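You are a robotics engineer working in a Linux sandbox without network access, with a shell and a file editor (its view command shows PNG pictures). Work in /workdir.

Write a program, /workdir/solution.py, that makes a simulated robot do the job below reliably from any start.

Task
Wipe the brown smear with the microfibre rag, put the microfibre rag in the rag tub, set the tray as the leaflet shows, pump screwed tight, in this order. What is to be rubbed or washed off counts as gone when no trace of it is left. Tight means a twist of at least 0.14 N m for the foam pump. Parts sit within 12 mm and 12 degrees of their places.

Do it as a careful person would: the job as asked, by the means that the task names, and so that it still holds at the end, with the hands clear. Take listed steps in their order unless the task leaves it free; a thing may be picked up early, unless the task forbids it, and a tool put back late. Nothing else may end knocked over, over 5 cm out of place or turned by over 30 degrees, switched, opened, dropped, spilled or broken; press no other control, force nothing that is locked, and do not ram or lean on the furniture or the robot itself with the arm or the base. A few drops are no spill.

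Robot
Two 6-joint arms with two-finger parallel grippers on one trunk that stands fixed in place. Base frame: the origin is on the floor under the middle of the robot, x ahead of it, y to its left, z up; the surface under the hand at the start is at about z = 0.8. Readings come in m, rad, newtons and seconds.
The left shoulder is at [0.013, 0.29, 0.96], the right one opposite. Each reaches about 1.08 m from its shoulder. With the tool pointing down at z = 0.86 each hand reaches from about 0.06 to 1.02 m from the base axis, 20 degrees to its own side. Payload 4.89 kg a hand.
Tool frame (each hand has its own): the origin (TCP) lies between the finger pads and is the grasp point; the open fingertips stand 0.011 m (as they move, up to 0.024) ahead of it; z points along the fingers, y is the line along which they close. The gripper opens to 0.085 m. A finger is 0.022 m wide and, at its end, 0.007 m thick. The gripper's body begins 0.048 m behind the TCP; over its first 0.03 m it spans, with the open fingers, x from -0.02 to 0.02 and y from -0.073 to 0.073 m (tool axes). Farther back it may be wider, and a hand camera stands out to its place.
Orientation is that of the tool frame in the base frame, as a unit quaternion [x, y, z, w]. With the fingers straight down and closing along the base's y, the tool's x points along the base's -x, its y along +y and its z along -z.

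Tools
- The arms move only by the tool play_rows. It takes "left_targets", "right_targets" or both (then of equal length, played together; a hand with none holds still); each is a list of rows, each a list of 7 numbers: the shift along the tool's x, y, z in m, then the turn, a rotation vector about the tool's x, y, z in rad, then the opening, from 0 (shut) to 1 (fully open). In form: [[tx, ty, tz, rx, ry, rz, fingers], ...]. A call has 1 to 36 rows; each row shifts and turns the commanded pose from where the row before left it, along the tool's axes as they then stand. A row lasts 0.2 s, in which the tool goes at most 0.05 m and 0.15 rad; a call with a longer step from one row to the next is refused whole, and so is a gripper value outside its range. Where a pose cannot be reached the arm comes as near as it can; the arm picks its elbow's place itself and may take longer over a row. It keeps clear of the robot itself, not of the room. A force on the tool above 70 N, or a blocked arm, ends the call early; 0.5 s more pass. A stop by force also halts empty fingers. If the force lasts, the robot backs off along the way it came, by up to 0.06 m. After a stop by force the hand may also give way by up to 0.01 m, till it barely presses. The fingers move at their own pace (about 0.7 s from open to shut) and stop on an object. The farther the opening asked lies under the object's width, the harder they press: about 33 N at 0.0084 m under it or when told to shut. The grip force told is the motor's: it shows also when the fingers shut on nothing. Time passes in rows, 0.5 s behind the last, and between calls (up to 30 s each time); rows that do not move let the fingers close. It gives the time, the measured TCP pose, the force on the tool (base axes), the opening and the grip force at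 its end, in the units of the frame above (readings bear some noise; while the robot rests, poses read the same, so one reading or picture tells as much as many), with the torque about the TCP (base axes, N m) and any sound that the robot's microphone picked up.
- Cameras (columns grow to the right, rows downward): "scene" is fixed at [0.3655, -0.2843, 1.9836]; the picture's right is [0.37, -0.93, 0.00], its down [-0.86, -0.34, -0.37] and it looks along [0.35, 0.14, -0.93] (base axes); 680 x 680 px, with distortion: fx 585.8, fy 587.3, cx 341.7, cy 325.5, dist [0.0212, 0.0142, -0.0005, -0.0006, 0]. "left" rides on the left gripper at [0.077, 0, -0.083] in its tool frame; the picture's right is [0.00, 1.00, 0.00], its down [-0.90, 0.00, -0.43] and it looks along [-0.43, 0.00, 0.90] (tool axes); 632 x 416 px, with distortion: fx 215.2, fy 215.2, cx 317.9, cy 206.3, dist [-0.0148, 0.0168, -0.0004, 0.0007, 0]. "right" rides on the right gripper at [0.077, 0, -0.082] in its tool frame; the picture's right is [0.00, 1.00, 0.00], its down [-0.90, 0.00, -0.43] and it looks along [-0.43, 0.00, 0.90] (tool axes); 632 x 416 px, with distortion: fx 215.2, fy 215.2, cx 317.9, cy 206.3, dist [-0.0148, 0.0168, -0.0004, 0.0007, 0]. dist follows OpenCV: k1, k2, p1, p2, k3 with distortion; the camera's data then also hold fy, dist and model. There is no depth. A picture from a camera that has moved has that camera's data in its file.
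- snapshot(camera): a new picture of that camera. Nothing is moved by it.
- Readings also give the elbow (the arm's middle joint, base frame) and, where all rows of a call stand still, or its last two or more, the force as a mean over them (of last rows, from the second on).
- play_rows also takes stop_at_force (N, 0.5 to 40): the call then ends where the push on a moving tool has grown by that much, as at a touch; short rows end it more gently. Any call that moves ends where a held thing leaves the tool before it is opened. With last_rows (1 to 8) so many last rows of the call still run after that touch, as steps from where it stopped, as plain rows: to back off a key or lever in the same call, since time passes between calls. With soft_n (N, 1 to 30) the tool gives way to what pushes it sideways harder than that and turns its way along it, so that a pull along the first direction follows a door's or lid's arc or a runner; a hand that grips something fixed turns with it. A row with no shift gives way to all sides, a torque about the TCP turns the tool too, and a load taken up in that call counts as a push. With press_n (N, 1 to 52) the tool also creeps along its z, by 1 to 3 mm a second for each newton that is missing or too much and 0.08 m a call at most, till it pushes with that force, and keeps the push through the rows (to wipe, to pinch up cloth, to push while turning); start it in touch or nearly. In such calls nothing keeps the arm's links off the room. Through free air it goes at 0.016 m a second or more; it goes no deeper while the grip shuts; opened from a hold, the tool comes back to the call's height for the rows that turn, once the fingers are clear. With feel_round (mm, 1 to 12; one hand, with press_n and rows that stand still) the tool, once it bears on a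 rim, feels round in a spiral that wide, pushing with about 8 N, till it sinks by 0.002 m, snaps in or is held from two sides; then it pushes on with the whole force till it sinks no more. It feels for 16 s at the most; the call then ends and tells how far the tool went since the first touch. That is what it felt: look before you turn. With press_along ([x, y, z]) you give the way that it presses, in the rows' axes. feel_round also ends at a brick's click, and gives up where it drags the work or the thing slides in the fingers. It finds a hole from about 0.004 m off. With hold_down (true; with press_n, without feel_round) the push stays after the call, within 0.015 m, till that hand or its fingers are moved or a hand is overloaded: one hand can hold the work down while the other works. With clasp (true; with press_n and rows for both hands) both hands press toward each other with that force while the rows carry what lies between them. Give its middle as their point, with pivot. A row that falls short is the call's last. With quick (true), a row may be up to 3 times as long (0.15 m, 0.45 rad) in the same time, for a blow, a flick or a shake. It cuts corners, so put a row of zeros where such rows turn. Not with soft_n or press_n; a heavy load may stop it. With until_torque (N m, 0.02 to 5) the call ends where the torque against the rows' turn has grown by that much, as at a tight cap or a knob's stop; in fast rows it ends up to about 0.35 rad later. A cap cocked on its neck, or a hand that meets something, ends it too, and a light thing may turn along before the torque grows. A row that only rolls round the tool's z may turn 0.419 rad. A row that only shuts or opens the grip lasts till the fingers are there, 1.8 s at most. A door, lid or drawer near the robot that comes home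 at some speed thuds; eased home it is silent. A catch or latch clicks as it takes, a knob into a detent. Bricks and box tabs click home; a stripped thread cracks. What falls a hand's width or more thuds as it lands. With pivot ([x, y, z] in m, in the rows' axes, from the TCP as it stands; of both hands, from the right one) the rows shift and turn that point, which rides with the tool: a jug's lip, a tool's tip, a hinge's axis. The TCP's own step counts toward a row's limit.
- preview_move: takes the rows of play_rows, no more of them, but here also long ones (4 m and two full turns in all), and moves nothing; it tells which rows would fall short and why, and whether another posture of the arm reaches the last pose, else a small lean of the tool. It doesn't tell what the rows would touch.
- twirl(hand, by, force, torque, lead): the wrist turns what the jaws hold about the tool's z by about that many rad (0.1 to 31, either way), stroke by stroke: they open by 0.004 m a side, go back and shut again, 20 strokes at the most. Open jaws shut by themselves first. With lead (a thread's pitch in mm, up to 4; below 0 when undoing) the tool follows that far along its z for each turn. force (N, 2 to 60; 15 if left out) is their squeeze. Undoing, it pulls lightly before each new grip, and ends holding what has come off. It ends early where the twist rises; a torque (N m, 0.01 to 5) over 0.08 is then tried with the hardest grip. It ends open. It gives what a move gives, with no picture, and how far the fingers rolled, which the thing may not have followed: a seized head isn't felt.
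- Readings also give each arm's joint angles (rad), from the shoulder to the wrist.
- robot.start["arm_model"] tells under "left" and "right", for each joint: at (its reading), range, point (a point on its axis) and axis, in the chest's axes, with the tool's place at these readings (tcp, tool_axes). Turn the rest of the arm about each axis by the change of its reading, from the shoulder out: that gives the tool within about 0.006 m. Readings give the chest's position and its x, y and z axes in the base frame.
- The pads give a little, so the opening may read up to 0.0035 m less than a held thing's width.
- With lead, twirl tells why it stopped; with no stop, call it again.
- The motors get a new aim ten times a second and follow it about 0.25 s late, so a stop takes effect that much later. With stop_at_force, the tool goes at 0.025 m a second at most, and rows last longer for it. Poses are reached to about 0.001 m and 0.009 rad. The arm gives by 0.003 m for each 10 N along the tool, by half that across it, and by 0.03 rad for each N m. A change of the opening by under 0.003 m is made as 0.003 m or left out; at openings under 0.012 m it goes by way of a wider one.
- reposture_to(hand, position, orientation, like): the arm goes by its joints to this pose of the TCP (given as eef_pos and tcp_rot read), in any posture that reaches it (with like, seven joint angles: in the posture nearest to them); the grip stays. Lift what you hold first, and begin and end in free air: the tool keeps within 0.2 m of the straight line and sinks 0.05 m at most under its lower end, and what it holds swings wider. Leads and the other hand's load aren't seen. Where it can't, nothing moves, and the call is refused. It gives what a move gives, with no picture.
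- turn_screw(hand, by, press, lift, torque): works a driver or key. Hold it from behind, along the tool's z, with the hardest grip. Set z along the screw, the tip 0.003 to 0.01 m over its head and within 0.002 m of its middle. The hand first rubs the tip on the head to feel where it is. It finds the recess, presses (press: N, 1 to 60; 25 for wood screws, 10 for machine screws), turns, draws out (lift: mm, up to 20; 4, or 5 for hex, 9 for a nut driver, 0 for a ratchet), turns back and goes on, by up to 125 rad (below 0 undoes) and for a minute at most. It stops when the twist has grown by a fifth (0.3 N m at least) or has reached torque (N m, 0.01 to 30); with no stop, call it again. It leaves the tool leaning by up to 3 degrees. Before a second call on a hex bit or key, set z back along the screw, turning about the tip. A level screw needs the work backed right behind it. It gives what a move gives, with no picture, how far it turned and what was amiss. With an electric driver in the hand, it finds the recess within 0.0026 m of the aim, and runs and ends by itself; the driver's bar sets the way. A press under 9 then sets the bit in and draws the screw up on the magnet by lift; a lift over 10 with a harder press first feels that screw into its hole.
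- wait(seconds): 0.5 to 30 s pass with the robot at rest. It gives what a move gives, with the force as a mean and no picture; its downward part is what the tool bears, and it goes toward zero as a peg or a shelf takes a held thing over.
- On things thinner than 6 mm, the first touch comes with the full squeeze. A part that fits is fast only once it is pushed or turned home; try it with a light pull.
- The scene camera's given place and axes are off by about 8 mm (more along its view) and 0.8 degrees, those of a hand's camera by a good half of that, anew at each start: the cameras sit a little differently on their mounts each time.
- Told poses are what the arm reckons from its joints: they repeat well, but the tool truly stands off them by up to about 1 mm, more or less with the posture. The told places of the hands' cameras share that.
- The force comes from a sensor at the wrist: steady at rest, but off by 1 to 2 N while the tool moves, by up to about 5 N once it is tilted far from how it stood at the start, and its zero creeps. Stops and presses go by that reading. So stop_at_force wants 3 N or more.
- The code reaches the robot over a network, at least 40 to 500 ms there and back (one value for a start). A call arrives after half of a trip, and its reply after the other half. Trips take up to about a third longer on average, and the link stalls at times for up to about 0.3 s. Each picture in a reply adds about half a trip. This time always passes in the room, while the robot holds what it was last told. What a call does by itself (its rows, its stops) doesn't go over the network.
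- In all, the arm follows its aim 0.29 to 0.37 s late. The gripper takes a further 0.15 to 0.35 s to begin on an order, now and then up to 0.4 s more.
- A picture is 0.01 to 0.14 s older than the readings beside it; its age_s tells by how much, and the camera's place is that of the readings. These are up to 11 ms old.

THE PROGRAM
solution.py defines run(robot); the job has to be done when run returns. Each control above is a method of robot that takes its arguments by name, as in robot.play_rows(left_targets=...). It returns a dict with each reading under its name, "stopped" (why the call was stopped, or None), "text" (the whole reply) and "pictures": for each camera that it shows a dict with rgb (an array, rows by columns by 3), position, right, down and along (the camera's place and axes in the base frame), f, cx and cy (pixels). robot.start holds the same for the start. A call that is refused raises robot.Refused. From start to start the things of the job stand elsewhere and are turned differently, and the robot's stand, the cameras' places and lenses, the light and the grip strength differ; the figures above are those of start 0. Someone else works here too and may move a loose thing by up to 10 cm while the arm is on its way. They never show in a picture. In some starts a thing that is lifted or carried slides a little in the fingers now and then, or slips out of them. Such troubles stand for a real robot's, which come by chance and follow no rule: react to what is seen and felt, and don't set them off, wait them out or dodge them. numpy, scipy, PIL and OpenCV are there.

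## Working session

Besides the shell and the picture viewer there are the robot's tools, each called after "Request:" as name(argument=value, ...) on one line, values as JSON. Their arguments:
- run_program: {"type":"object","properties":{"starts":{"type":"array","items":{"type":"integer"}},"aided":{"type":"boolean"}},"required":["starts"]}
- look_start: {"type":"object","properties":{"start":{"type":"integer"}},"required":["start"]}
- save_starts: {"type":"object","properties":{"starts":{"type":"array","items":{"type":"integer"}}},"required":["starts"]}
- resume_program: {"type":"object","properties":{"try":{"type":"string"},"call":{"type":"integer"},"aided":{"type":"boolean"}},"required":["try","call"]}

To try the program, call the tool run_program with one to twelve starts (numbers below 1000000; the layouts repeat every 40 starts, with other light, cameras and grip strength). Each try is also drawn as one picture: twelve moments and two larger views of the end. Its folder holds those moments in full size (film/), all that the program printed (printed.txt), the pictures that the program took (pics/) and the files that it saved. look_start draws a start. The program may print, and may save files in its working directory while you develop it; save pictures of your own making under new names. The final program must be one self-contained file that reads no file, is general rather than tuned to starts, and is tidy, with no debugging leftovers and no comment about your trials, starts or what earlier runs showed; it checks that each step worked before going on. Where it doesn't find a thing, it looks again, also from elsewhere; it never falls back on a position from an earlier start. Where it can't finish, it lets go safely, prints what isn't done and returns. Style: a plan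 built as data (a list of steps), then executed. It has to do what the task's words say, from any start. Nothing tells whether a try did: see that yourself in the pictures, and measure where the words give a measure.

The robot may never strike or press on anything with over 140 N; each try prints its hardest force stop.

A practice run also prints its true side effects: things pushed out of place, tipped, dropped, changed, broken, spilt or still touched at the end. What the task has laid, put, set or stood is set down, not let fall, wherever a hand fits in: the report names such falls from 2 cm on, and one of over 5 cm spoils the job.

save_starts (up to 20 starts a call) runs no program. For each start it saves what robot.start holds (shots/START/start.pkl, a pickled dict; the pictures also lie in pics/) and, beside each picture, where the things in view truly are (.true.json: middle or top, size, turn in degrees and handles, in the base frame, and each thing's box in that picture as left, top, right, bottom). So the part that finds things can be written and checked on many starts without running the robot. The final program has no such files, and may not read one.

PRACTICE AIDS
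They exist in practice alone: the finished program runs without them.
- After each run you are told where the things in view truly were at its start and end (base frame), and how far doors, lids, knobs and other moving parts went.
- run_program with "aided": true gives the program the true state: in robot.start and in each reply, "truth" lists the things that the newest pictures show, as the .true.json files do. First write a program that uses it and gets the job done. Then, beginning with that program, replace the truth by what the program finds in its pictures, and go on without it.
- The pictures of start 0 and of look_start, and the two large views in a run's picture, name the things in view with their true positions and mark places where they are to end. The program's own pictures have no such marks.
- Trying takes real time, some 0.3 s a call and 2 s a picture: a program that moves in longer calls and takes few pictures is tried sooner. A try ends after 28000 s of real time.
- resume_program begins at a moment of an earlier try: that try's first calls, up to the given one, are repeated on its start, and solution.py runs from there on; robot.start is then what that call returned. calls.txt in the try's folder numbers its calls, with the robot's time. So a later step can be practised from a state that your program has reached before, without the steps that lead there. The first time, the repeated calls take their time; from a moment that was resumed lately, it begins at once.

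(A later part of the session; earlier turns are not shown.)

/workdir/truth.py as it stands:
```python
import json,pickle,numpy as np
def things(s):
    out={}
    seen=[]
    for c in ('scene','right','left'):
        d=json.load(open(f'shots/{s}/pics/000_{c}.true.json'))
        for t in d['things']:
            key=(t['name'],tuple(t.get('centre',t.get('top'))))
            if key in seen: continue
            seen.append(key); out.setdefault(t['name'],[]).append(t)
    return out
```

```bash
cd /workdir; cat > util.py <<'E'
import numpy as np, cv2, pickle
def load(s): return pickle.load(open(f'/workdir/shots/{s}/start.pkl','rb'))
def project(cam,P):
    P=np.asarray(P,float); d=P-np.asarray(cam['position'])
    z=d@np.asarray(cam['along']); x=d@np.asarray(cam['right'])/z; y=d@np.asarray(cam['down'])/z
    k1,k2,p1,p2,k3=cam.get('dist',[0]*5); r2=x*x+y*y
    g=1+k1*r2+k2*r2*r2+k3*r2**3
    xd=x*g+2*p1*x*y+p2*(r2+2*x*x); yd=y*g+p1*(r2+2*y*y)+2*p2*x*y
    return np.stack([cam['f']*xd+cam['cx'],cam.get('fy',cam['f'])*yd+cam['cy']],-1)
def ortho(cam,x0,x1,y0,y1,z,res):
    xs=np.arange(x1,x0,-res); ys=np.arange(y1,y0,-res)
    X,Y=np.meshgrid(xs,ys,indexing='ij')
    uv=project(cam,np.stack([X,Y,np.full_like(X,z)],-1)).astype(np.float32)
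    return cv2.remap(cam['rgb'],uv[...,0],uv[...,1],cv2.INTER_CUBIC)
def save(fn,rgb): cv2.imwrite(fn,np.ascontiguousarray(rgb[...,::-1]))
def grid(ims,n):
    h=max(i.shape[0] for i in ims); w=max(i.shape[1] for i in ims)
    ims=[cv2.copyMakeBorder(i,0,h-i.shape[0],0,w-i.shape[1],cv2.BORDER_CONSTANT) for i in ims]
    while len(ims)%n: ims.append(np.zeros_like(ims[0]))
    return np.vstack([np.hstack(ims[i:i+n]) for i in range(0,len(ims),n)])
E
python3 -c "
from util import *
ims=[]
for s in range(40):
    d=load(s)
    c=d['pictures']['left']
    im=ortho(c,0.4,0.9,-0.1,0.5,0.8,0.002)
    im=np.clip(im*1.4,0,255).astype(np.uint8)
    cv2.putText(im,str(s),(5,20),0,0.7,(255,255,0),2)
    ims.append(im)
save('v/a.png',grid(ims,7))
for s in range(40):
    d=load(s); c=d['pictures']['scene']; print(s,c['position'].round(2),round(c['f']),c['rgb'].shape[:2], d['pictures']['left']['rgb'].shape[:2], round(d['pictures']['left']['f']),round(d['pictures']['right']['f']), np.round(d['left_eef_pos'],2),np.round(d['right_eef_pos'],2),d['chest position'])
"
```

```text
0 [ 0.37 -0.28  1.98] 586 (680, 680) (416, 632) 215 215 [0.45 0.13 1.19] [ 0.53 -0.26  1.17] [-0.0, 0.0, 0.9601]
1 [ 0.35 -0.89  1.6 ] 692 (680, 680) (416, 632) 215 215 [0.49 0.27 1.13] [ 0.53 -0.18  1.1 ] [-0.0002, -0.0, 0.9602]
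2 [ 0.32 -0.27  2.  ] 510 (680, 680) (416, 632) 215 215 [0.53 0.19 1.2 ] [ 0.59 -0.24  1.12] [-0.0, -0.0, 0.9601]
3 [ 0.34 -0.33  2.24] 757 (680, 680) (416, 632) 215 215 [0.59 0.44 1.17] [ 0.46 -0.1   1.16] [0.0, 0.0, 0.9601]
4 [ 0.19 -0.78  1.58] 705 (680, 680) (416, 632) 215 215 [0.55 0.33 1.2 ] [ 0.54 -0.15  1.17] [-0.0, -0.0001, 0.9602]
5 [ 0.32 -0.83  1.67] 639 (680, 680) (416, 632) 215 215 [0.52 0.21 1.2 ] [ 0.53 -0.19  1.17] [-0.0002, -0.0001, 0.9598]
6 [ 0.3  -0.73  1.51] 720 (680, 680) (416, 632) 215 215 [0.56 0.38 1.1 ] [ 0.55 -0.09  1.11] [0.0, 0.0001, 0.96]
7 [ 0.06 -0.78  1.43] 554 (680, 680) (416, 632) 215 215 [0.5  0.36 1.17] [ 0.47 -0.08  1.19] [-0.0001, -0.0, 0.9601]
8 [ 0.4  -0.25  2.03] 522 (680, 680) (416, 632) 215 215 [0.52 0.2  1.2 ] [ 0.51 -0.23  1.14] [0.0002, -0.0001, 0.9598]
9 [0.36 0.47 1.8 ] 701 (680, 680) (416, 632) 215 215 [0.48 0.29 1.17] [ 0.52 -0.2   1.19] [0.0003, -0.0002, 0.9599]
10 [ 0.28 -0.31  2.27] 770 (680, 680) (416, 632) 215 215 [0.53 0.27 1.14] [ 0.6  -0.18  1.14] [-0.0001, 0.0, 0.96]
11 [ 0.34 -0.12  1.96] 533 (680, 680) (416, 632) 215 215 [0.51 0.23 1.16] [ 0.53 -0.17  1.16] [0.0, -0.0001, 0.9601]
12 [ 0.32 -0.07  2.01] 533 (680, 680) (416, 632) 215 215 [0.56 0.31 1.2 ] [ 0.46 -0.11  1.17] [0.0002, -0.0001, 0.9599]
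13 [ 0.36 -0.46  2.22] 794 (680, 680) (416, 632) 215 215 [0.5  0.25 1.15] [ 0.53 -0.19  1.12] [-0.0, -0.0, 0.9602]
14 [0.35 0.05 2.04] 747 (680, 680) (416, 632) 215 215 [0.49 0.28 1.2 ] [ 0.51 -0.23  1.17] [-0.0001, -0.0003, 0.9599]
15 [-0.16 -1.2   1.35] 765 (680, 680) (416, 632) 215 215 [0.59 0.21 1.1 ] [ 0.51 -0.23  1.12] [-0.0001, 0.0001, 0.96]
16 [0.44 0.09 2.03] 510 (680, 680) (416, 632) 215 215 [0.6  0.36 1.17] [ 0.57 -0.23  1.15] [0.0001, -0.0002, 0.96]
17 [0.18 0.47 1.76] 768 (680, 680) (416, 632) 215 215 [0.66 0.31 1.11] [ 0.53 -0.19  1.18] [-0.0002, -0.0001, 0.96]
18 [ 0.18 -0.83  1.48] 559 (680, 680) (416, 632) 215 215 [0.64 0.37 1.12] [ 0.55 -0.13  1.13] [0.0001, 0.0, 0.9601]
19 [ 0.3  -0.66  1.75] 668 (680, 680) (416, 632) 215 215 [0.51 0.24 1.11] [ 0.46 -0.12  1.2 ] [0.0001, 0.0, 0.9599]
20 [ 0.12 -0.79  1.59] 704 (680, 680) (416, 632) 215 215 [0.54 0.17 1.17] [ 0.52 -0.21  1.14] [-0.0, -0.0001, 0.9601]
21 [-0.09 -1.05  1.72] 893 (680, 680) (416, 632) 215 215 [0.53 0.19 1.2 ] [ 0.61 -0.19  1.1 ] [-0.0001, -0.0, 0.96]
22 [0.4  0.22 1.95] 673 (680, 680) (416, 632) 215 215 [0.48 0.28 1.11] [ 0.53 -0.18  1.14] [-0.0001, 0.0001, 0.96]
23 [ 0.16 -0.8   1.58] 694 (680, 680) (416, 632) 215 215 [0.54 0.16 1.1 ] [ 0.56 -0.23  1.11] [-0.0, -0.0, 0.96]
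24 [ 0.26 -1.02  1.49] 692 (680, 680) (416, 632) 215 215 [0.53 0.19 1.12] [ 0.51 -0.24  1.11] [0.0, -0.0001, 0.9599]
25 [ 0.4  -0.3   1.97] 548 (680, 680) (416, 632) 215 215 [0.53 0.19 1.18] [ 0.5  -0.26  1.17] [-0.0, -0.0, 0.9599]
26 [ 0.45 -0.24  1.97] 575 (680, 680) (416, 632) 215 215 [0.59 0.37 1.17] [ 0.47 -0.08  1.15] [-0.0, 0.0001, 0.96]
27 [ 0.03 -0.97  1.32] 606 (680, 680) (416, 632) 215 215 [0.46 0.11 1.2 ] [ 0.53 -0.31  1.1 ] [-0.0001, -0.0001, 0.9599]
28 [ 0.45 -0.3   2.  ] 576 (680, 680) (416, 632) 215 215 [0.46 0.1  1.16] [ 0.5  -0.25  1.19] [0.0, 0.0, 0.9601]
29 [ 0.44 -0.35  1.94] 538 (680, 680) (416, 632) 215 215 [0.5  0.25 1.18] [ 0.5  -0.26  1.19] [-0.0001, -0.0001, 0.9602]
30 [0.32 0.09 1.98] 699 (680, 680) (416, 632) 215 215 [0.61 0.31 1.15] [ 0.46 -0.12  1.19] [0.0, -0.0001, 0.9602]
31 [ 0.1  -0.86  1.24] 539 (680, 680) (416, 632) 215 215 [0.51 0.24 1.13] [ 0.47 -0.09  1.19] [0.0, 0.0, 0.9601]
32 [ 0.41 -0.01  1.98] 556 (680, 680) (416, 632) 215 215 [0.49 0.27 1.13] [ 0.46 -0.1   1.16] [-0.0, -0.0, 0.9599]
33 [ 0.13 -1.21  1.79] 896 (680, 680) (416, 632) 215 215 [0.52 0.2  1.16] [ 0.62 -0.35  1.15] [0.0001, 0.0001, 0.96]
34 [ 0.48 -0.29  2.  ] 596 (680, 680) (416, 632) 215 215 [0.51 0.23 1.13] [ 0.61 -0.19  1.11] [-0.0, 0.0, 0.96]
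35 [ 0.39 -0.23  2.03] 553 (680, 680) (416, 632) 215 215 [0.54 0.15 1.1 ] [ 0.56 -0.27  1.19] [-0.0, -0.0, 0.9601]
36 [0.03 0.69 1.36] 554 (680, 680) (416, 632) 215 215 [0.46 0.32 1.2 ] [ 0.55 -0.11  1.11] [0.0001, 0.0001, 0.96]
37 [ 0.01 -1.13  1.64] 936 (680, 680) (416, 632) 215 215 [0.5  0.25 1.12] [ 0.57 -0.33  1.14] [0.0, -0.0, 0.9598]
38 [ 0.41 -0.2   2.  ] 526 (680, 680) (416, 632) 215 215 [0.53 0.19 1.17] [ 0.55 -0.25  1.14] [0.0001, -0.0, 0.9598]
39 [ 0.06 -0.98  1.78] 775 (680, 680) (416, 632) 215 215 [0.59 0.28 1.16] [ 0.54 -0.16  1.17] [0.0, 0.0001, 0.96]
```

View /workdir/v/a.png

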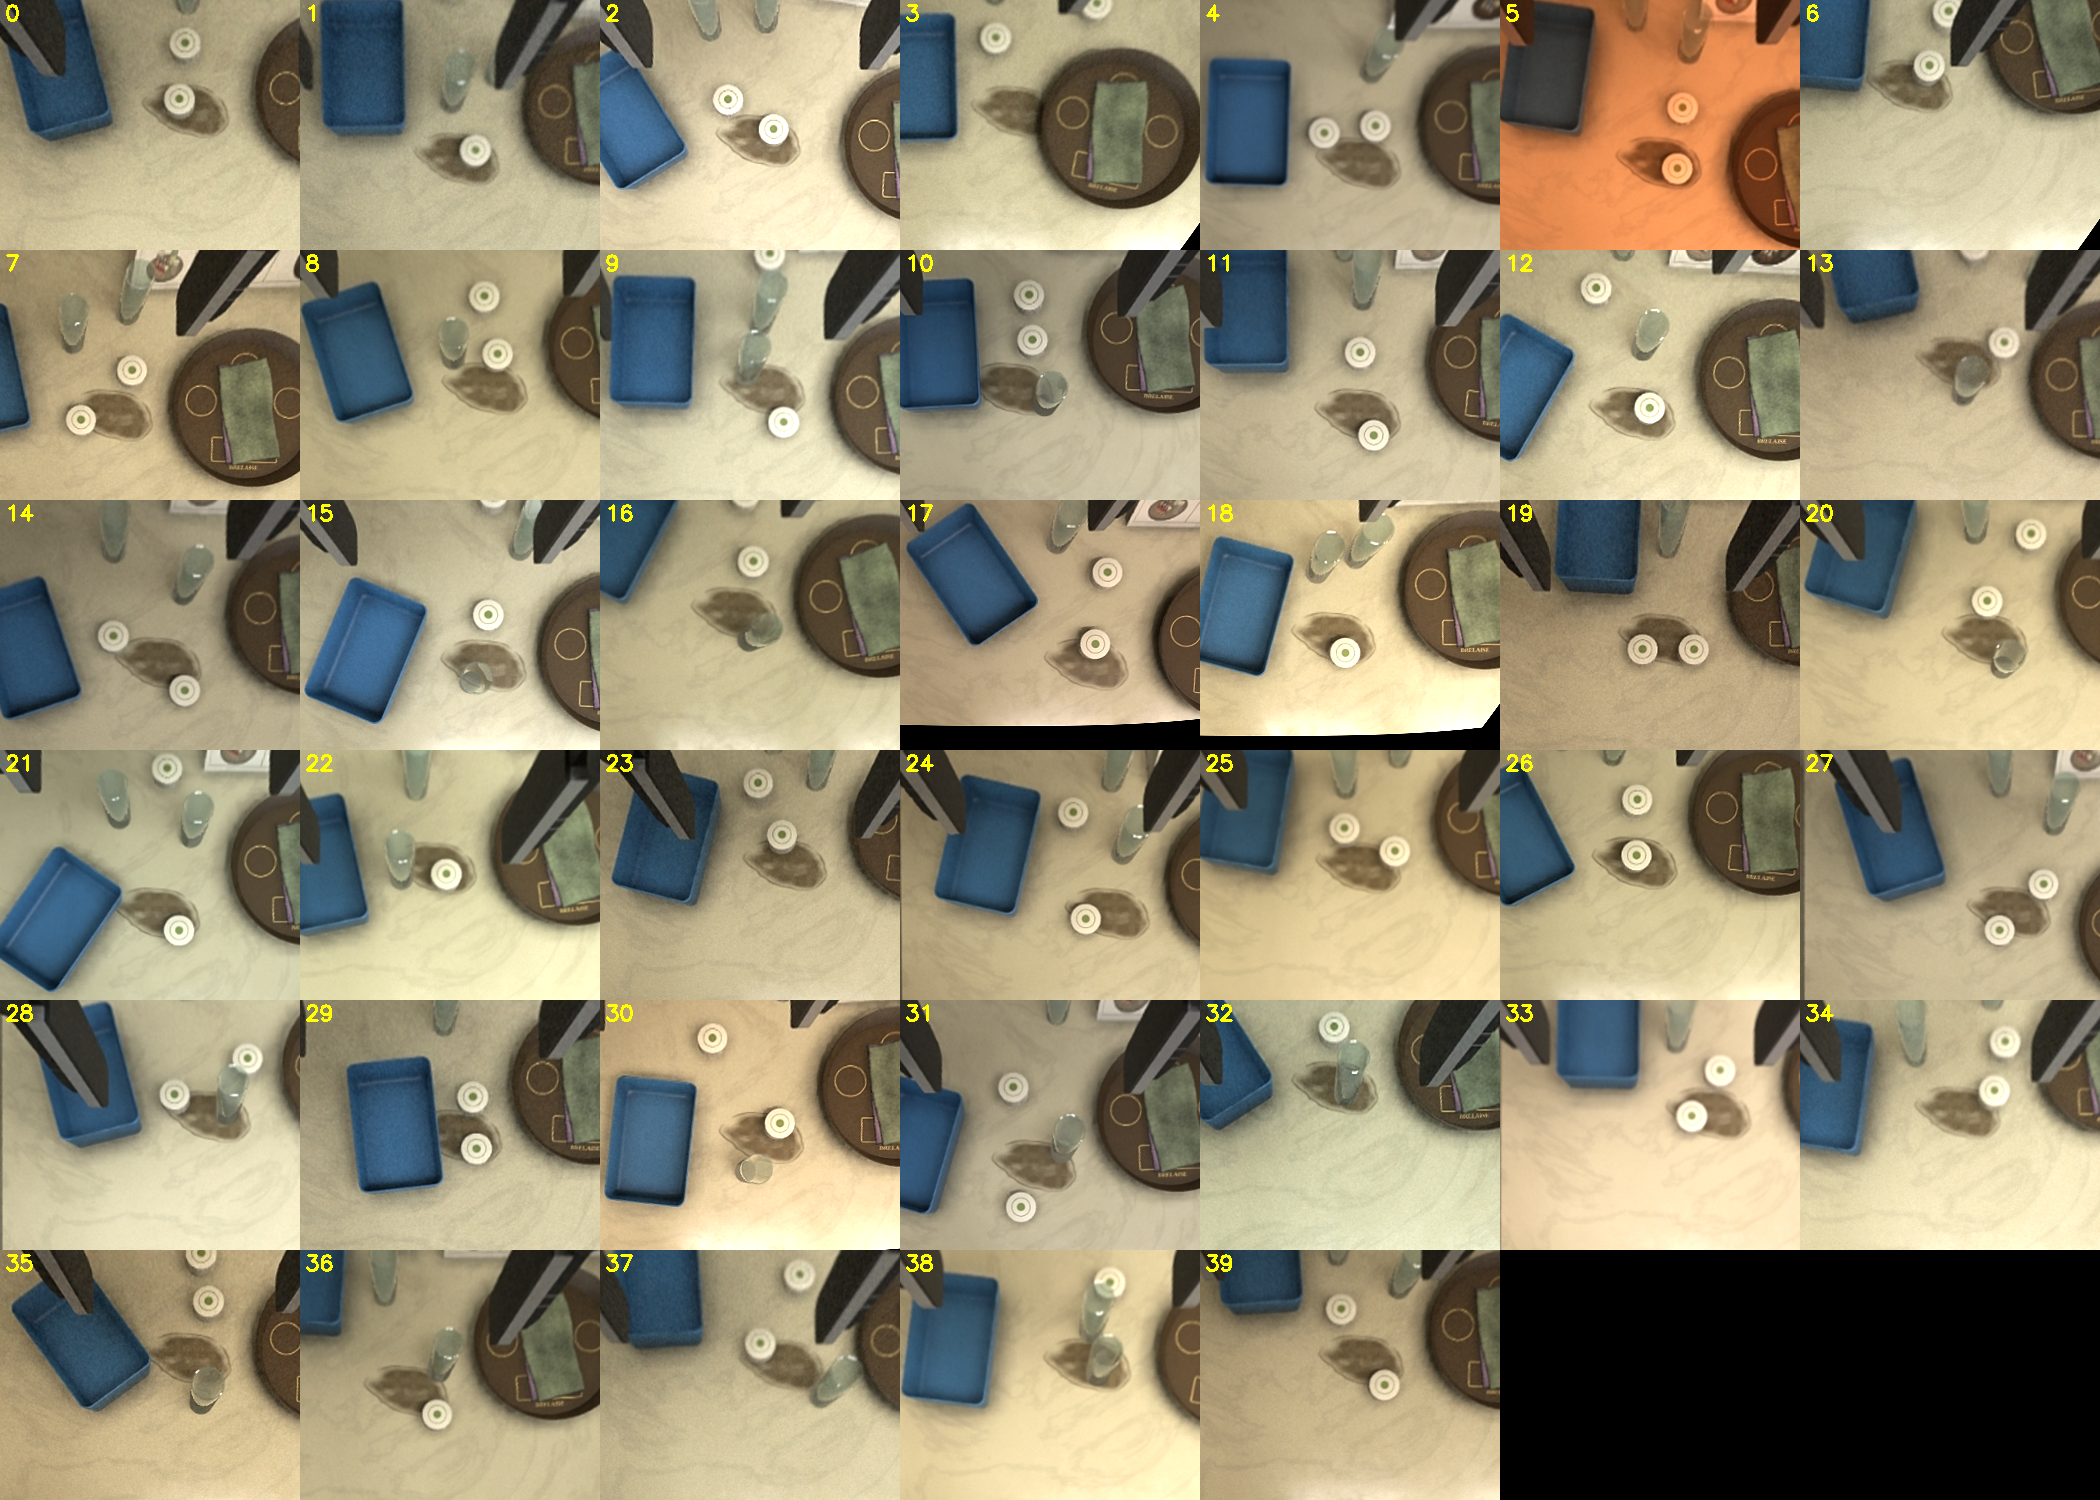

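```bash
cd /workdir; cat > base.py <<'E'
import numpy as np, cv2, pickle, os, time
from scipy.spatial.transform import Rotation as Rot
DOWN=np.diag([-1.,1,-1])
def rz(a): return Rot.from_rotvec([0,0,a]).as_matrix()
def ry(a): return Rot.from_rotvec([0,a,0]).as_matrix()
def rx(a): return Rot.from_rotvec([a,0,0]).as_matrix()
def tool(yaw=0,tilt=0,roll=0):
    return rz(np.radians(yaw))@ry(-np.radians(tilt))@DOWN@rz(np.radians(roll))
class R:
    def __init__(s,robot):
        s.r=robot; s.st=dict(robot.start); s.n=0
        s.open={h:min(1,s.st[h+'_width']/0.085) for h in('left','right')}
    def upd(s,o):
        s.st.update(o); return o
    def pose(s,h): return np.array(s.st[h+'_eef_pos']),Rot.from_quat(s.st[h+'_tcp_rot']).as_matrix()
    def rows(s,h,ways,step=0.04,ang=0.13):
        p,Rm=s.pose(h); rows=[]
        for (q,Q) in ways:
            q=np.array(q,float); Q=Rm if Q is None else Q
            rv=Rot.from_matrix(Rm.T@Q).as_rotvec()
            n=max(1,int(np.ceil(max(np.linalg.norm(q-p)/step,np.linalg.norm(rv)/ang))))
            for i in range(n):
                Ri=Rm@Rot.from_rotvec(rv*i/n).as_matrix()
                rows.append([*(Ri.T@(q-p)/n),*(rv/n),s.open[h]])
            p,Rm=q,Q
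        return [[float(x) for x in r] for r in rows]
    def go(s,h,p,Q=None,step=0.04,ang=0.13,**kw):
        return s.path(h,[(p,Q)],step,ang,**kw)
    def path(s,h,ways,step=0.04,ang=0.13,**kw):
        rows=s.rows(h,ways,step,ang)
        for i in range(0,len(rows),36):
            o=s.upd(s.r.play_rows(**{h+'_targets':rows[i:i+36]},**kw))
            if o['stopped']: print('stopped',o['stopped']); break
        return o
    def grip(s,h,w,**kw):
        s.open[h]=float(np.clip(w/0.085,0,1))
        return s.upd(s.r.play_rows(**{h+'_targets':[[0,0,0,0,0,0,s.open[h]]]},**kw))
    def snap(s,cam,name=None):
        o=s.upd(s.r.snapshot(camera=cam)); c=o['pictures'][cam]
        if name:
            pickle.dump(dict(cam=dict(c),truth=o.get('truth'),st={k:v for k,v in s.st.items() if k not in('pictures',)}),open(name+'.pkl','wb'))
        return c
    def say(s,h,tag=''):
        st=s.st; print(tag,'t',st['time'],h,st[h+'_eef_pos'],'F',st[h+'_contact_force'],'T',st[h+'_ft_torque'],'w',st[h+'_width'],st[h+'_grasp_force'])
def look_from(campos,yaw,pitch):
    """tool pose with the camera at campos looking pitch degrees from straight down"""
    Q=tool(yaw,pitch-25.5)
    return np.array(campos)-Q@np.array([0.077,0,-0.083]),Q
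E
cat base.py > solution.py; cat >> solution.py <<'E'
def run(robot):
    r=R(robot); print(os.getcwd(), os.listdir('.'), os.path.exists('/workdir/base.py'), os.cpu_count())
    t=time.time()
    o=r.go('left',[0.45,0.35,1.2]); print(time.time()-t); print(o['text']); print(o.keys(), type(o), type(o['pictures']), list(o['pictures'].keys()))
    r.go('right',*look_from([0.72,-0.12,1.15],10,45)); r.say('right')
    t=time.time(); r.snap('right','leaf0'); print(time.time()-t)
    print(robot.preview_move(right_targets=r.rows('right',[([1.1,-0.4,0.9],tool())],1,1))['text'])
    r.go('right',*look_from([0.80,-0.10,1.03],10,55)); r.say('right'); r.snap('right','leaf1')
    r.go('right',*look_from([0.72,-0.15,1.05],0,0)); r.say('right'); r.snap('right','tray')
    r.go('right',*look_from([0.70,-0.5,1.05],0,25)); r.say('right'); r.snap('right','right')
    r.snap('scene','scene')
E
```

```text
(no output)
```

Request:
run_program(starts=[0], aided=true)

```text
start 0: the program ran to its end; ended at 12 s after 11 calls; force stops 0; side effects: none; picture: runs/003_start0/film.png
truly, at the start (base frame, m): microfibre rag middle [0.696, -0.151, 0.807], its own corners [[0.589, -0.116, 0.805], [0.586, -0.128, 0.808], [0.782, -0.091, 0.807], [0.786, -0.089, 0.805]], 53% lying open; brown smear middle [0.678, 0.135, 0.8], turned -90.0 degrees; tub top [0.733, 0.368, 0.804], turned -75.0 degrees; guest tray middle [0.7, -0.151, 0.812], turned -89.0 degrees; foam wash bottle middle [0.959, -0.454, 0.862], turned -127.0 degrees; miniature block middle [0.699, -0.393, 0.812], turned -114.0 degrees; body lotion miniature middle [1.042, -0.546, 0.841], turned -170.0 degrees; mouth rinse miniature middle [0.891, -0.455, 0.841], turned 96.0 degrees; face gel miniature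 middle [0.521, -0.405, 0.841], turned 45.0 degrees; tooth glass middle [0.884, 0.131, 0.843], turned -58.0 degrees; glass cover middle [0.793, 0.135, 0.808], turned -66.0 degrees; tooth glass middle [0.99, 0.126, 0.843], turned 9.0 degrees; glass cover middle [0.687, 0.145, 0.808], turned -147.0 degrees; china dish middle [0.696, -0.541, 0.808], turned 92.0 degrees; guest soap middle [0.724, -0.677, 0.811], turned 68.0 degrees; foam pump middle [0.802, -0.525, 0.811], turned -30.0 degrees
truly, at the end (base frame, m): microfibre rag middle [0.696, -0.151, 0.807], its own corners [[0.589, -0.116, 0.805], [0.586, -0.128, 0.808], [0.782, -0.091, 0.807], [0.786, -0.089, 0.805]], 53% lying open; brown smear middle [0.678, 0.135, 0.8], turned -90.0 degrees; tub top [0.733, 0.368, 0.804], turned -75.0 degrees; guest tray middle [0.7, -0.151, 0.812], turned -89.0 degrees; foam wash bottle middle [0.959, -0.454, 0.862], turned -127.0 degrees; miniature block middle [0.699, -0.393, 0.812], turned -114.0 degrees; body lotion miniature middle [1.042, -0.546, 0.841], turned -170.0 degrees; mouth rinse miniature middle [0.891, -0.455, 0.841], turned 96.0 degrees; face gel miniature middle [0.521, -0.405, 0.841], turned 45.0 degrees; tooth glass middle [0.884, 0.131, 0.843], turned -58.0 degrees; glass cover middle [0.793, 0.135, 0.808], turned -66.0 degrees; tooth glass middle [0.99, 0.126, 0.843], turned 9.0 degrees; glass cover middle [0.687, 0.145, 0.808], turned -147.0 degrees; china dish middle [0.696, -0.541, 0.808], turned 92.0 degrees; guest soap middle [0.724, -0.677, 0.811], turned 68.0 degrees; foam pump middle [0.802, -0.525, 0.811], turned -30.0 degrees
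/workdir/runs/003_start0 ['.link', 'solution.py', 'printed.txt', 'pics'] True 2
0.9125473499298096
time: 1.9
left_eef_pos: [0.4496, 0.3501, 1.1998]
left_tcp_rot: [0.0, 1.0, -0.002, 0.0]
left_contact_force: [0.0, -1.0, 0.2]
left_ft_torque: [0.15, -0.02, 0.0]
left_width: 0.0852
left_grasp_force: 0.1
left_joint angles: [-0.171, -0.271, 0.0, 1.655, 1.386, 1.567, -0.173]
left_elbow: [-0.0509, 0.3942, 1.3701]
right_eef_pos: [0.5349, -0.2647, 1.1715]
right_tcp_rot: [0.001, 1.0, 0.0, 0.0]
right_contact_force: [0.2, -0.4, 0.0]
right_ft_torque: [0.06, 0.03, 0.0]
right_width: 0.0852
right_grasp_force: 0.1
right_joint angles: [0.045, -0.023, 0.0, 1.52, 1.496, 1.571, 0.047]
right_elbow: [0.05, -0.4129, 1.385]
left joints allow a turn about the tool's z of: [2.793, -3.142]
chest position: [-0.0, 0.0, 0.9601]
chest axes: [[1.0, 0.0, 0.0], [0.0, 1.0, 0.0001], [0.0, -0.0001, 1.0]]
dict_keys(['stopped', 'text', 'time', 'left_eef_pos', 'left_tcp_rot', 'left_contact_force', 'left_ft_torque', 'left_width', 'left_grasp_force', 'left_joint angles', 'left_elbow', 'right_eef_pos', 'right_tcp_rot', 'right_contact_force', 'right_ft_torque', 'right_width', 'right_grasp_force', 'right_joint angles', 'right_elbow', "left joints allow a turn about the tool's z of", 'chest position', 'chest axes', 'truth', 'pictures']) <class 'dict'> <class 'dict'> []
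 t 4.4 right [0.8182, -0.1015, 1.0974] F [-0.2, 0.1, 0.4] T [-0.04, -0.03, 0.02] w 0.0852 0.1
0.7070622444152832
right hand would fall short: row 1 (row 1: joint 3 at its end (1 is at the shoulder); short by 0.206 m and 0.175 rad; no clear posture reaches the last pose from here)
 t 6.4 right [0.9073, -0.0818, 0.9961] F [-0.4, -0.6, 0.1] T [0.04, -0.06, 0.07] w 0.0852 0.0
 t 9.1 right [0.7539, -0.1499, 0.9417] F [1.7, 0.2, 0.3] T [-0.01, 0.18, -0.02] w 0.0852 0.1
 t 11.8 right [0.7759, -0.4997, 0.9675] F [0.7, -0.2, 0.0] T [0.03, 0.1, -0.01] w 0.0852 0.1
```

```bash
cd /workdir; ls runs/003_start0 runs/003_start0/*/; cat runs/003_start0/calls.txt | cut -c1-150; cat > show.py <<'E'
import sys
from util import *
def ld(fn): return pickle.load(open(fn,'rb'))
def bright(im):
    return np.clip(im*(230/np.percentile(im,99)),0,255).astype(np.uint8)
if __name__=='__main__':
    d=sys.argv[1]; sc=float(sys.argv[2]); n=int(sys.argv[3])
    ims=[]
    for nm in sys.argv[4:]:
        im=bright(ld(f'{d}/{nm}.pkl')['cam']['rgb'])
        im=cv2.resize(im,None,fx=sc,fy=sc,interpolation=cv2.INTER_CUBIC)
        cv2.putText(im,nm,(5,20),0,0.6,(255,255,0),2); ims.append(im)
    save('v/a.png',grid(ims,n))
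E
python3 show.py runs/003_start0 1.6 2 leaf0 leaf1 tray right
```

```text
runs/003_start0:
calls.txt
film
film.png
leaf0.pkl
leaf1.pkl
pics
printed.txt
right.pkl
scene.pkl
solution.py
tray.pkl

runs/003_start0/film/:
00_0s.png
01_0s.png
02_6s.png
03_6s.png
04_6s.png
05_12s.png
06_12s.png
07_12s.png
08_12s.png
09_12s.png
10_12s.png
11_12s.png

runs/003_start0/pics/:
000_left.json
000_left.png
000_right.json
000_right.png
000_scene.json
000_scene.png
003_right.json
003_right.png
007_right.json
007_right.png
009_right.json
009_right.png
012_right.json
012_right.png
013_scene.json
013_scene.png
1 1.9 s play_rows
2 4.4 s play_rows
3 4.6 s snapshot
4 4.8 s preview_move
5 6.4 s play_rows
6 6.5 s snapshot
7 9.1 s play_rows
8 9.2 s snapshot
9 11.8 s play_rows
10 11.9 s snapshot
11 12.1 s snapshot
```

View /workdir/v/a.png

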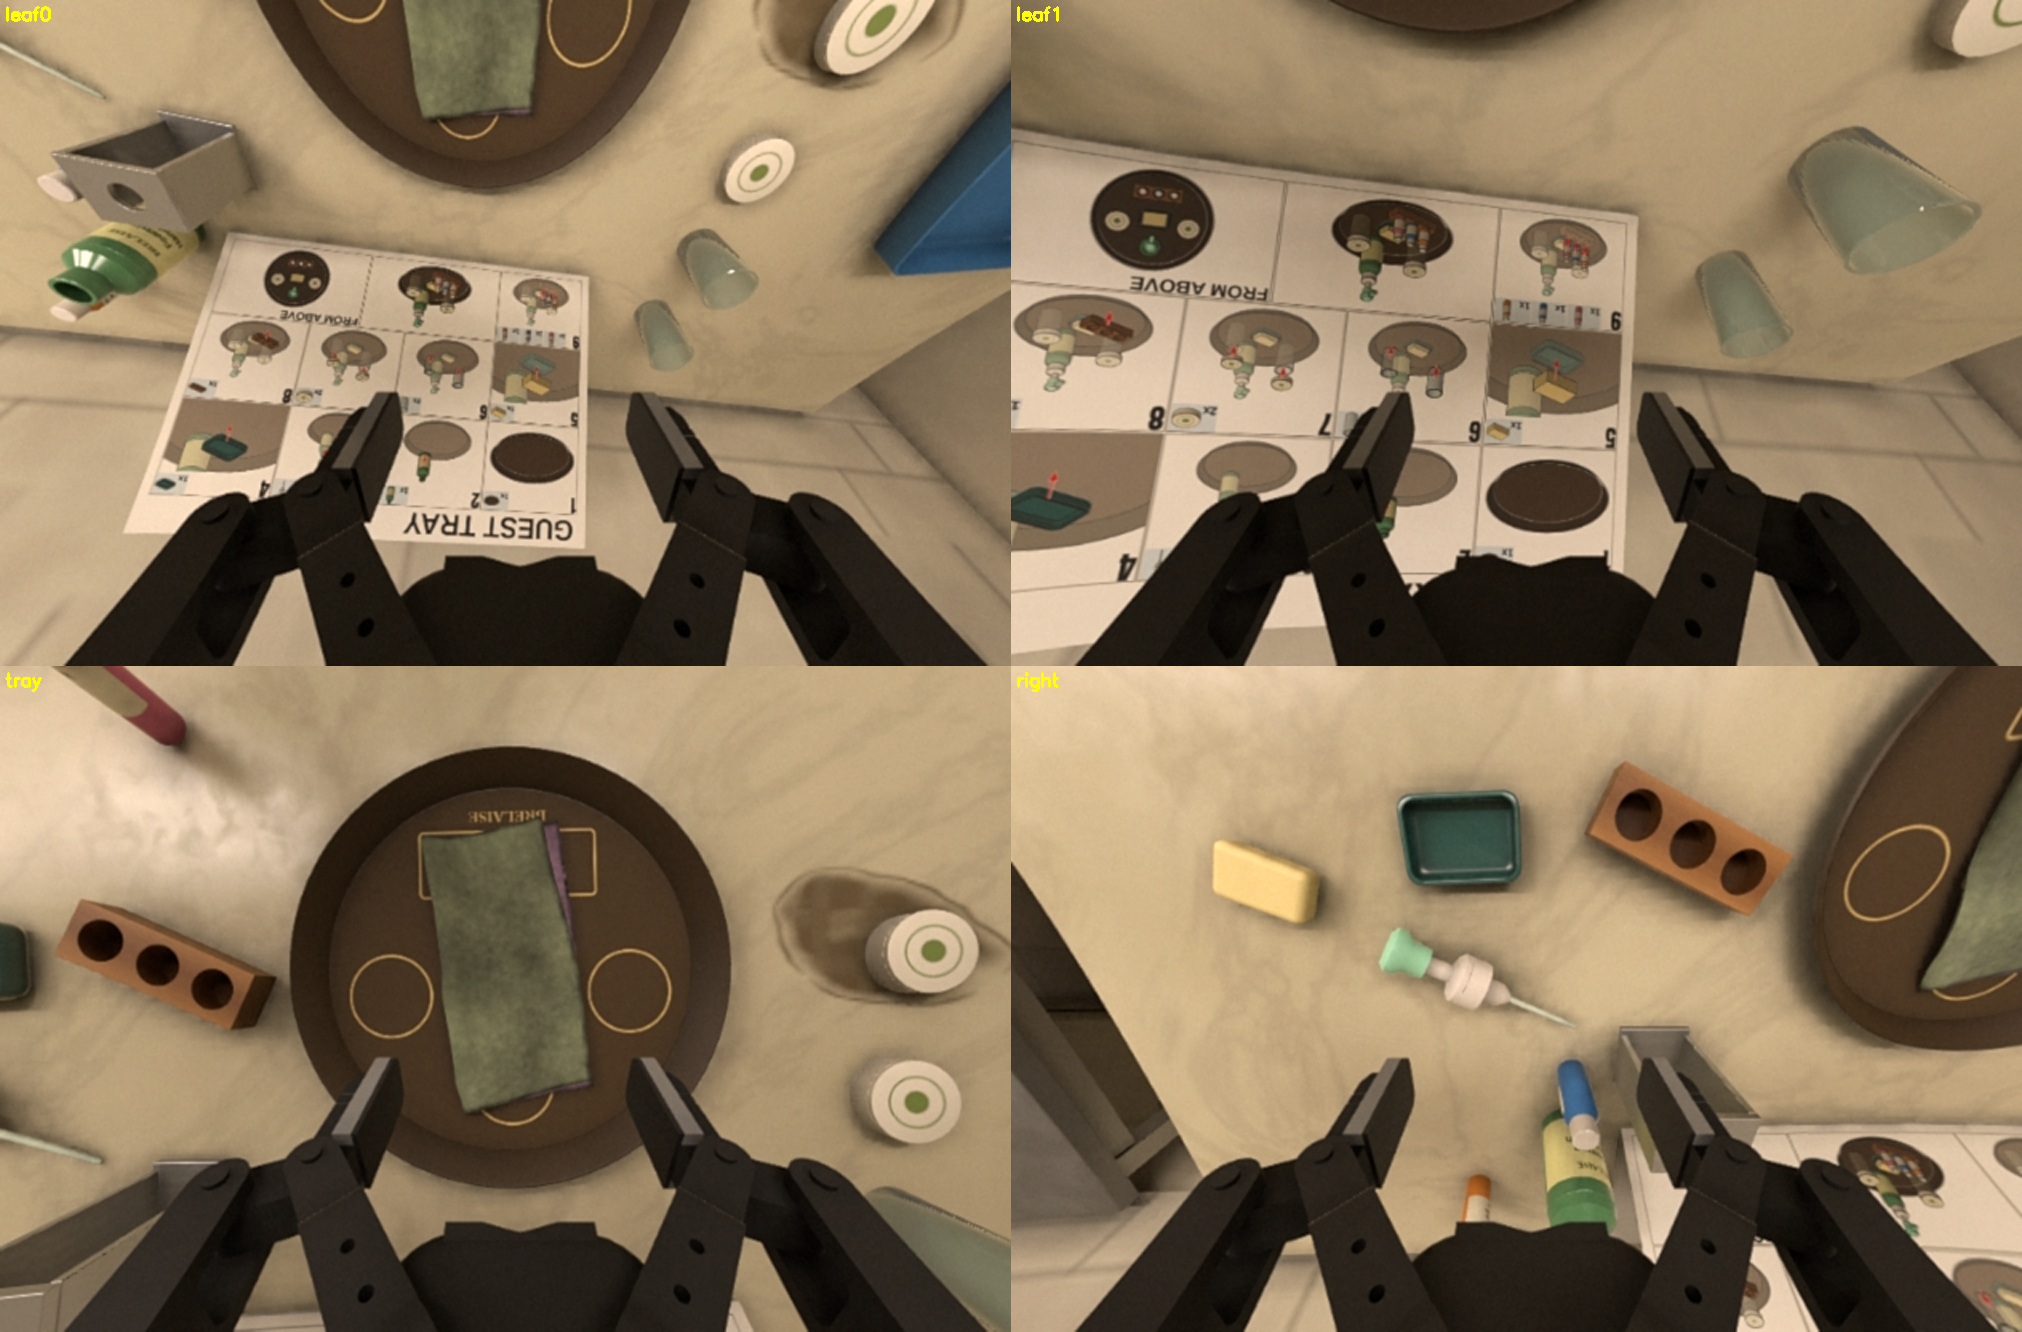

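```bash
cd /workdir; cat >> util.py <<'E'
def ld(fn): return pickle.load(open(fn,'rb'))
def ray(cam,uv):
    K=np.array([[cam['f'],0,cam['cx']],[0,cam.get('fy',cam['f']),cam['cy']],[0,0,1.]])
    n=cv2.undistortPoints(np.array(uv,float).reshape(-1,1,2),K,np.array(cam['dist'],float)).reshape(-1,2)
    d=n[:,:1]*cam['right']+n[:,1:]*cam['down']+cam['along']
    return (d/np.linalg.norm(d,axis=1,keepdims=True)).squeeze()
def onz(cam,uv,z):
    d=ray(cam,uv); return cam['position']+d*((z-cam['position'][2])/d[...,2])[...,None]
def tri(obs):
    A=np.zeros((3,3)); b=np.zeros(3)
    for c,uv in obs:
        d=ray(c,uv); M=np.eye(3)-np.outer(d,d); A+=M; b+=M@c['position']
    return np.linalg.solve(A,b)
def bright(im):
    return np.clip(im*(230/np.percentile(im,99)),0,255).astype(np.uint8)
E
python3 -c "
from util import *
np.set_printoptions(precision=4,suppress=True)
a=ld('runs/003_start0/leaf0.pkl')['cam']; s=ld('runs/003_start0/scene.pkl')['cam']; b=ld('runs/003_start0/leaf1.pkl')['cam']; r=ld('runs/003_start0/right.pkl')['cam']
for p,q in [((588,277),(316.6,243)),((228,233),(497.6,302)),((584,548),(339.4,112.4)),((124,532),(553.4,176))]:
    print(tri([(a,np.array(p)/1.6),(s,q)]), onz(a,np.array(p)/1.6,0.8))
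print('hole',tri([(a,np.array((123,197))/1.6),(s,(489.6,315.6))]))
print(ld('runs/003_start0/leaf0.pkl')['truth'][0])
ims=[]
from truth import things
for k in range(40):
    d=load(k); sm=things(k)['brown smear'][0]['centre']; ox,oy=sm[0]-0.678,sm[1]-0.135
    c=d['pictures']['scene']
    o=np.array([1.0+ox,0.04+oy,0.80])
    im=bright(ortho(c,0.65+ox,1.2+ox,-0.6+oy,0.15+oy,0.8,0.003))
    cv2.putText(im,str(k),(5,20),0,0.7,(255,255,0),2); ims.append(im)
save('v/a.png',grid(ims,8))
"
```

```text
[1.0077 0.0441 0.726 ] [0.953  0.0193 0.8   ]
[ 0.9866 -0.4116  0.7827] [ 0.9659 -0.3969  0.8   ]
[1.1374 0.0324 1.0483] [2.1631 0.4236 0.8   ]
[ 1.1427 -0.4089  1.0513] [ 2.2106 -1.1531  0.8   ]
hole [ 0.8946 -0.3931  0.8896]
{'name': 'microfibre rag', 'centre': [0.696, -0.151, 0.807], 'corners': [[0.805, -0.185, 0.806], [0.786, -0.089, 0.805], [0.589, -0.116, 0.805], [0.605, -0.214, 0.805]], 'top_z': 0.815, 'own_corners': [[0.589, -0.116, 0.805], [0.586, -0.128, 0.808], [0.782, -0.091, 0.807], [0.786, -0.089, 0.805]], 'lies_open': 0.53}
```

View /workdir/v/a.png

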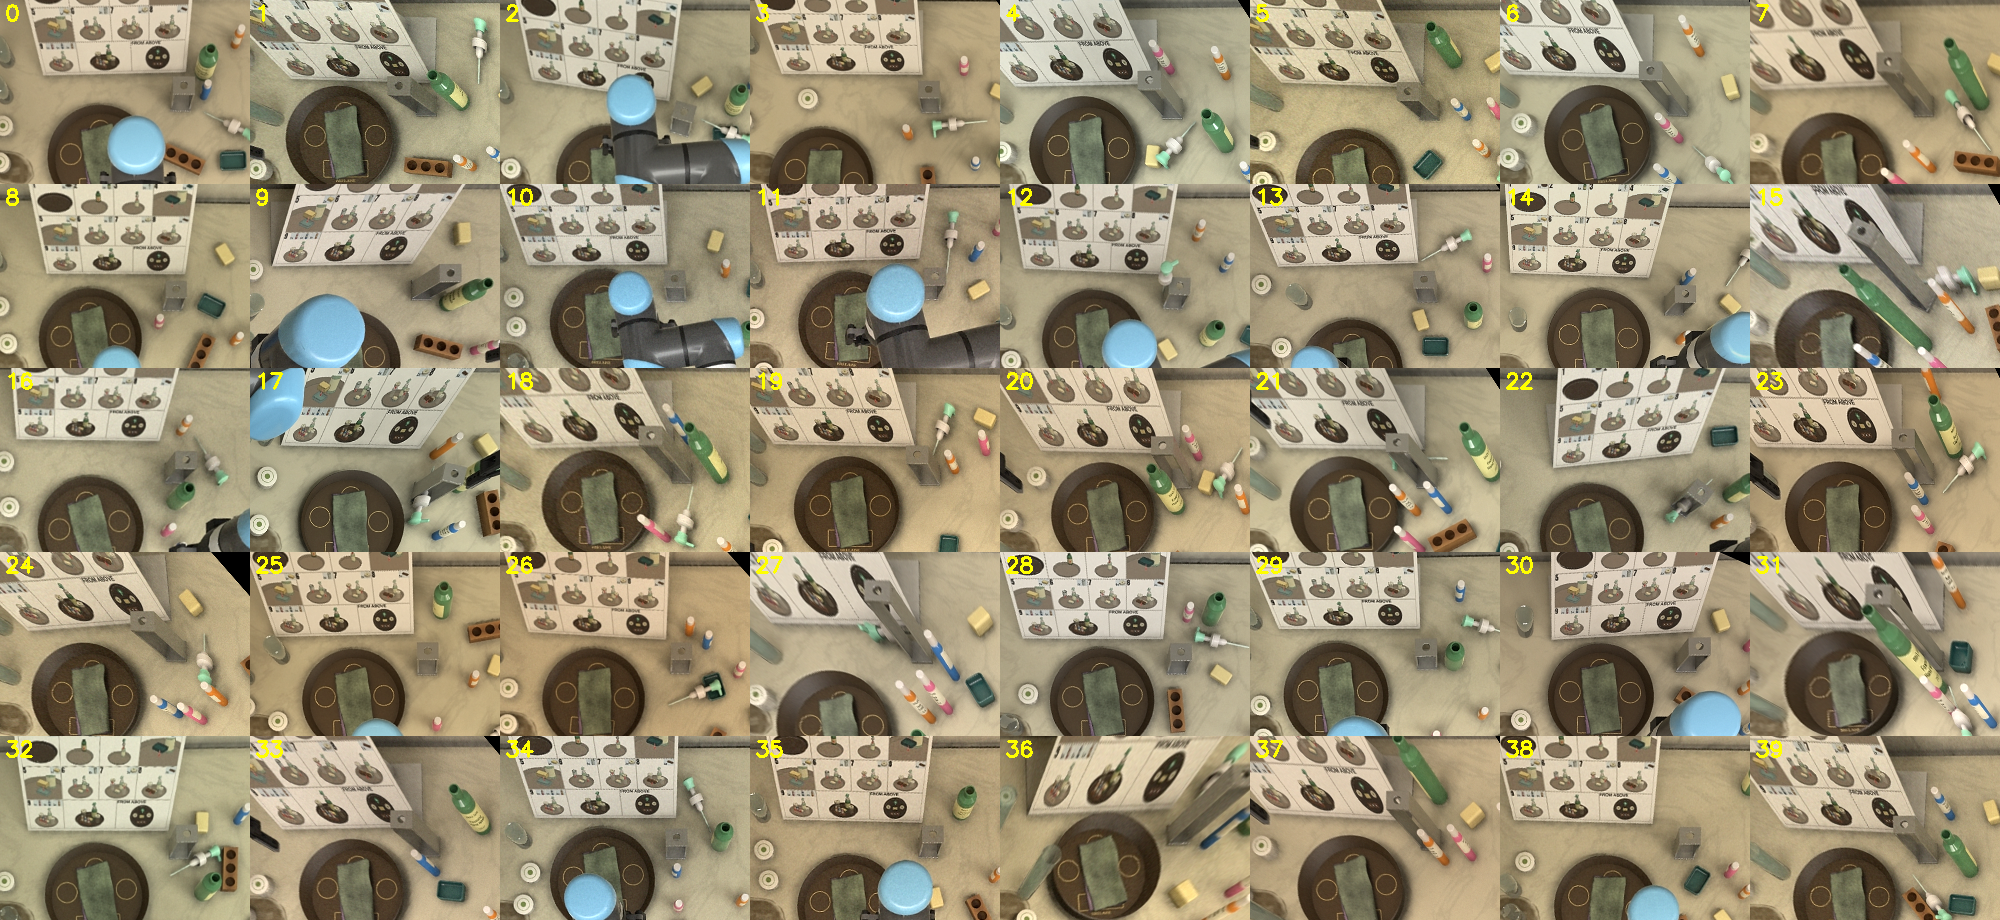

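```bash
cd /workdir; cat base.py > solution.py; cat >> solution.py <<'E'
def run(robot):
    r=R(robot)
    r.go('left',[0.45,0.35,1.2])
    r.go('right',*look_from([0.72,-0.12,1.15],10,45))
    up=np.array([np.sin(0.58),0,np.cos(0.58)]); n=np.array([-np.cos(0.58),0,np.sin(0.58)])
    for i,(y,h) in enumerate([(-0.31,0.06),(-0.19,0.06),(-0.05,0.07),(-0.12,0.15),(-0.29,0.15),(-0.12,0.23),(-0.29,0.23)]):
        c=np.array([0.96,y,0.8])+up*(h+0.01)+n*0.145
        r.go('right',*look_from(c,0,57),stop_at_force=5); r.say('right'); r.snap('right',f'leaf{i}')
    r.go('right',*look_from([0.72,-0.12,1.15],10,45))
    r.go('right',*look_from([0.78,-0.39,1.09],0,25)); r.snap('right','stand0')
    r.go('right',*look_from([0.78,-0.53,1.0],0,20)); r.snap('right','pump0')
E
```

```text
(no output)
```

Request:
run_program(starts=[0], aided=true)

```text
start 0: the program ran to its end; ended at 57 s after 21 calls; force stops 0; side effects: none; picture: runs/004_start0/film.png
truly, at the start (base frame, m): microfibre rag middle [0.696, -0.151, 0.807], its own corners [[0.589, -0.116, 0.805], [0.586, -0.128, 0.808], [0.782, -0.091, 0.807], [0.786, -0.089, 0.805]], 53% lying open; brown smear middle [0.678, 0.135, 0.8], turned -90.0 degrees; tub top [0.733, 0.368, 0.804], turned -75.0 degrees; guest tray middle [0.7, -0.151, 0.812], turned -89.0 degrees; foam wash bottle middle [0.959, -0.454, 0.862], turned -127.0 degrees; miniature block middle [0.699, -0.393, 0.812], turned -114.0 degrees; body lotion miniature middle [1.042, -0.546, 0.841], turned -170.0 degrees; mouth rinse miniature middle [0.891, -0.455, 0.841], turned 96.0 degrees; face gel miniature middle [0.521, -0.405, 0.841], turned 45.0 degrees; tooth glass middle [0.884, 0.131, 0.843], turned -58.0 degrees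; glass cover middle [0.793, 0.135, 0.808], turned -66.0 degrees; tooth glass middle [0.99, 0.126, 0.843], turned 9.0 degrees; glass cover middle [0.687, 0.145, 0.808], turned -147.0 degrees; china dish middle [0.696, -0.541, 0.808], turned 92.0 degrees; guest soap middle [0.724, -0.677, 0.811], turned 68.0 degrees; foam pump middle [0.802, -0.525, 0.811], turned -30.0 degrees
truly, at the end (base frame, m): microfibre rag middle [0.696, -0.151, 0.807], its own corners [[0.589, -0.116, 0.805], [0.586, -0.128, 0.808], [0.782, -0.091, 0.807], [0.786, -0.089, 0.805]], 53% lying open; brown smear middle [0.678, 0.135, 0.8], turned -90.0 degrees; tub top [0.733, 0.368, 0.804], turned -75.0 degrees; guest tray middle [0.7, -0.151, 0.812], turned -89.0 degrees; foam wash bottle middle [0.959, -0.454, 0.862], turned -127.0 degrees; miniature block middle [0.699, -0.393, 0.812], turned -114.0 degrees; body lotion miniature middle [1.042, -0.546, 0.841], turned -170.0 degrees; mouth rinse miniature middle [0.891, -0.455, 0.841], turned 96.0 degrees; face gel miniature middle [0.521, -0.405, 0.841], turned 45.0 degrees; tooth glass middle [0.884, 0.131, 0.843], turned -58.0 degrees; glass cover middle [0.793, 0.135, 0.808], turned -66.0 degrees; tooth glass middle [0.99, 0.126, 0.843], turned 9.0 degrees; glass cover middle [0.687, 0.145, 0.808], turned -147.0 degrees; china dish middle [0.696, -0.541, 0.808], turned 92.0 degrees; guest soap middle [0.724, -0.677, 0.811], turned 68.0 degrees; foam pump middle [0.802, -0.525, 0.811], turned -30.0 degrees
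 t 18.4 right [0.9865, -0.3097, 0.9081] F [-0.4, -0.1, -0.6] T [-0.03, -0.09, 0.04] w 0.0852 0.1
 t 24.1 right [0.9854, -0.1901, 0.908] F [-0.1, -1.2, -0.6] T [0.12, -0.06, 0.11] w 0.0852 0.0
 t 30.6 right [0.9907, -0.0499, 0.9151] F [-0.1, -0.7, -1.0] T [0.04, -0.09, 0.09] w 0.0852 0.1
 t 34.9 right [1.0259, -0.1069, 0.9696] F [0.2, -0.4, -0.8] T [0.02, -0.03, 0.06] w 0.0852 0.0
 t 43.2 right [1.0353, -0.2899, 0.983] F [0.0, -0.4, -0.4] T [0.04, -0.04, 0.06] w 0.0852 0.1
 t 47.3 right [1.0512, -0.2219, 1.009] F [0.0, -0.6, -1.1] T [0.04, -0.09, 0.07] w 0.0852 0.0
 t 48.6 right [1.0532, -0.2299, 1.0133] F [-0.1, 0.2, -1.0] T [-0.06, -0.08, 0.01] w 0.0852 0.1
```

```bash
cd /workdir; python3 -c "
from util import *
ims=[]
for i in range(6):
    im=bright(ld(f'runs/004_start0/leaf{i}.pkl')['cam']['rgb'])[::-1,::-1]
    im=im[130:360,190:450]
    ims.append(cv2.resize(im,None,fx=2.6,fy=2.6,interpolation=cv2.INTER_CUBIC))
save('v/a.png',grid(ims,3))
"; python3 -c "
from util import *
ims=[cv2.resize(bright(ld(f'runs/004_start0/{n}.pkl')['cam']['rgb'])[50:330,120:500],None,fx=2.4,fy=2.4,interpolation=cv2.INTER_CUBIC) for n in ('stand0','pump0')]
save('v/b.png',grid(ims,2))"
```

```text
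(no output)
```

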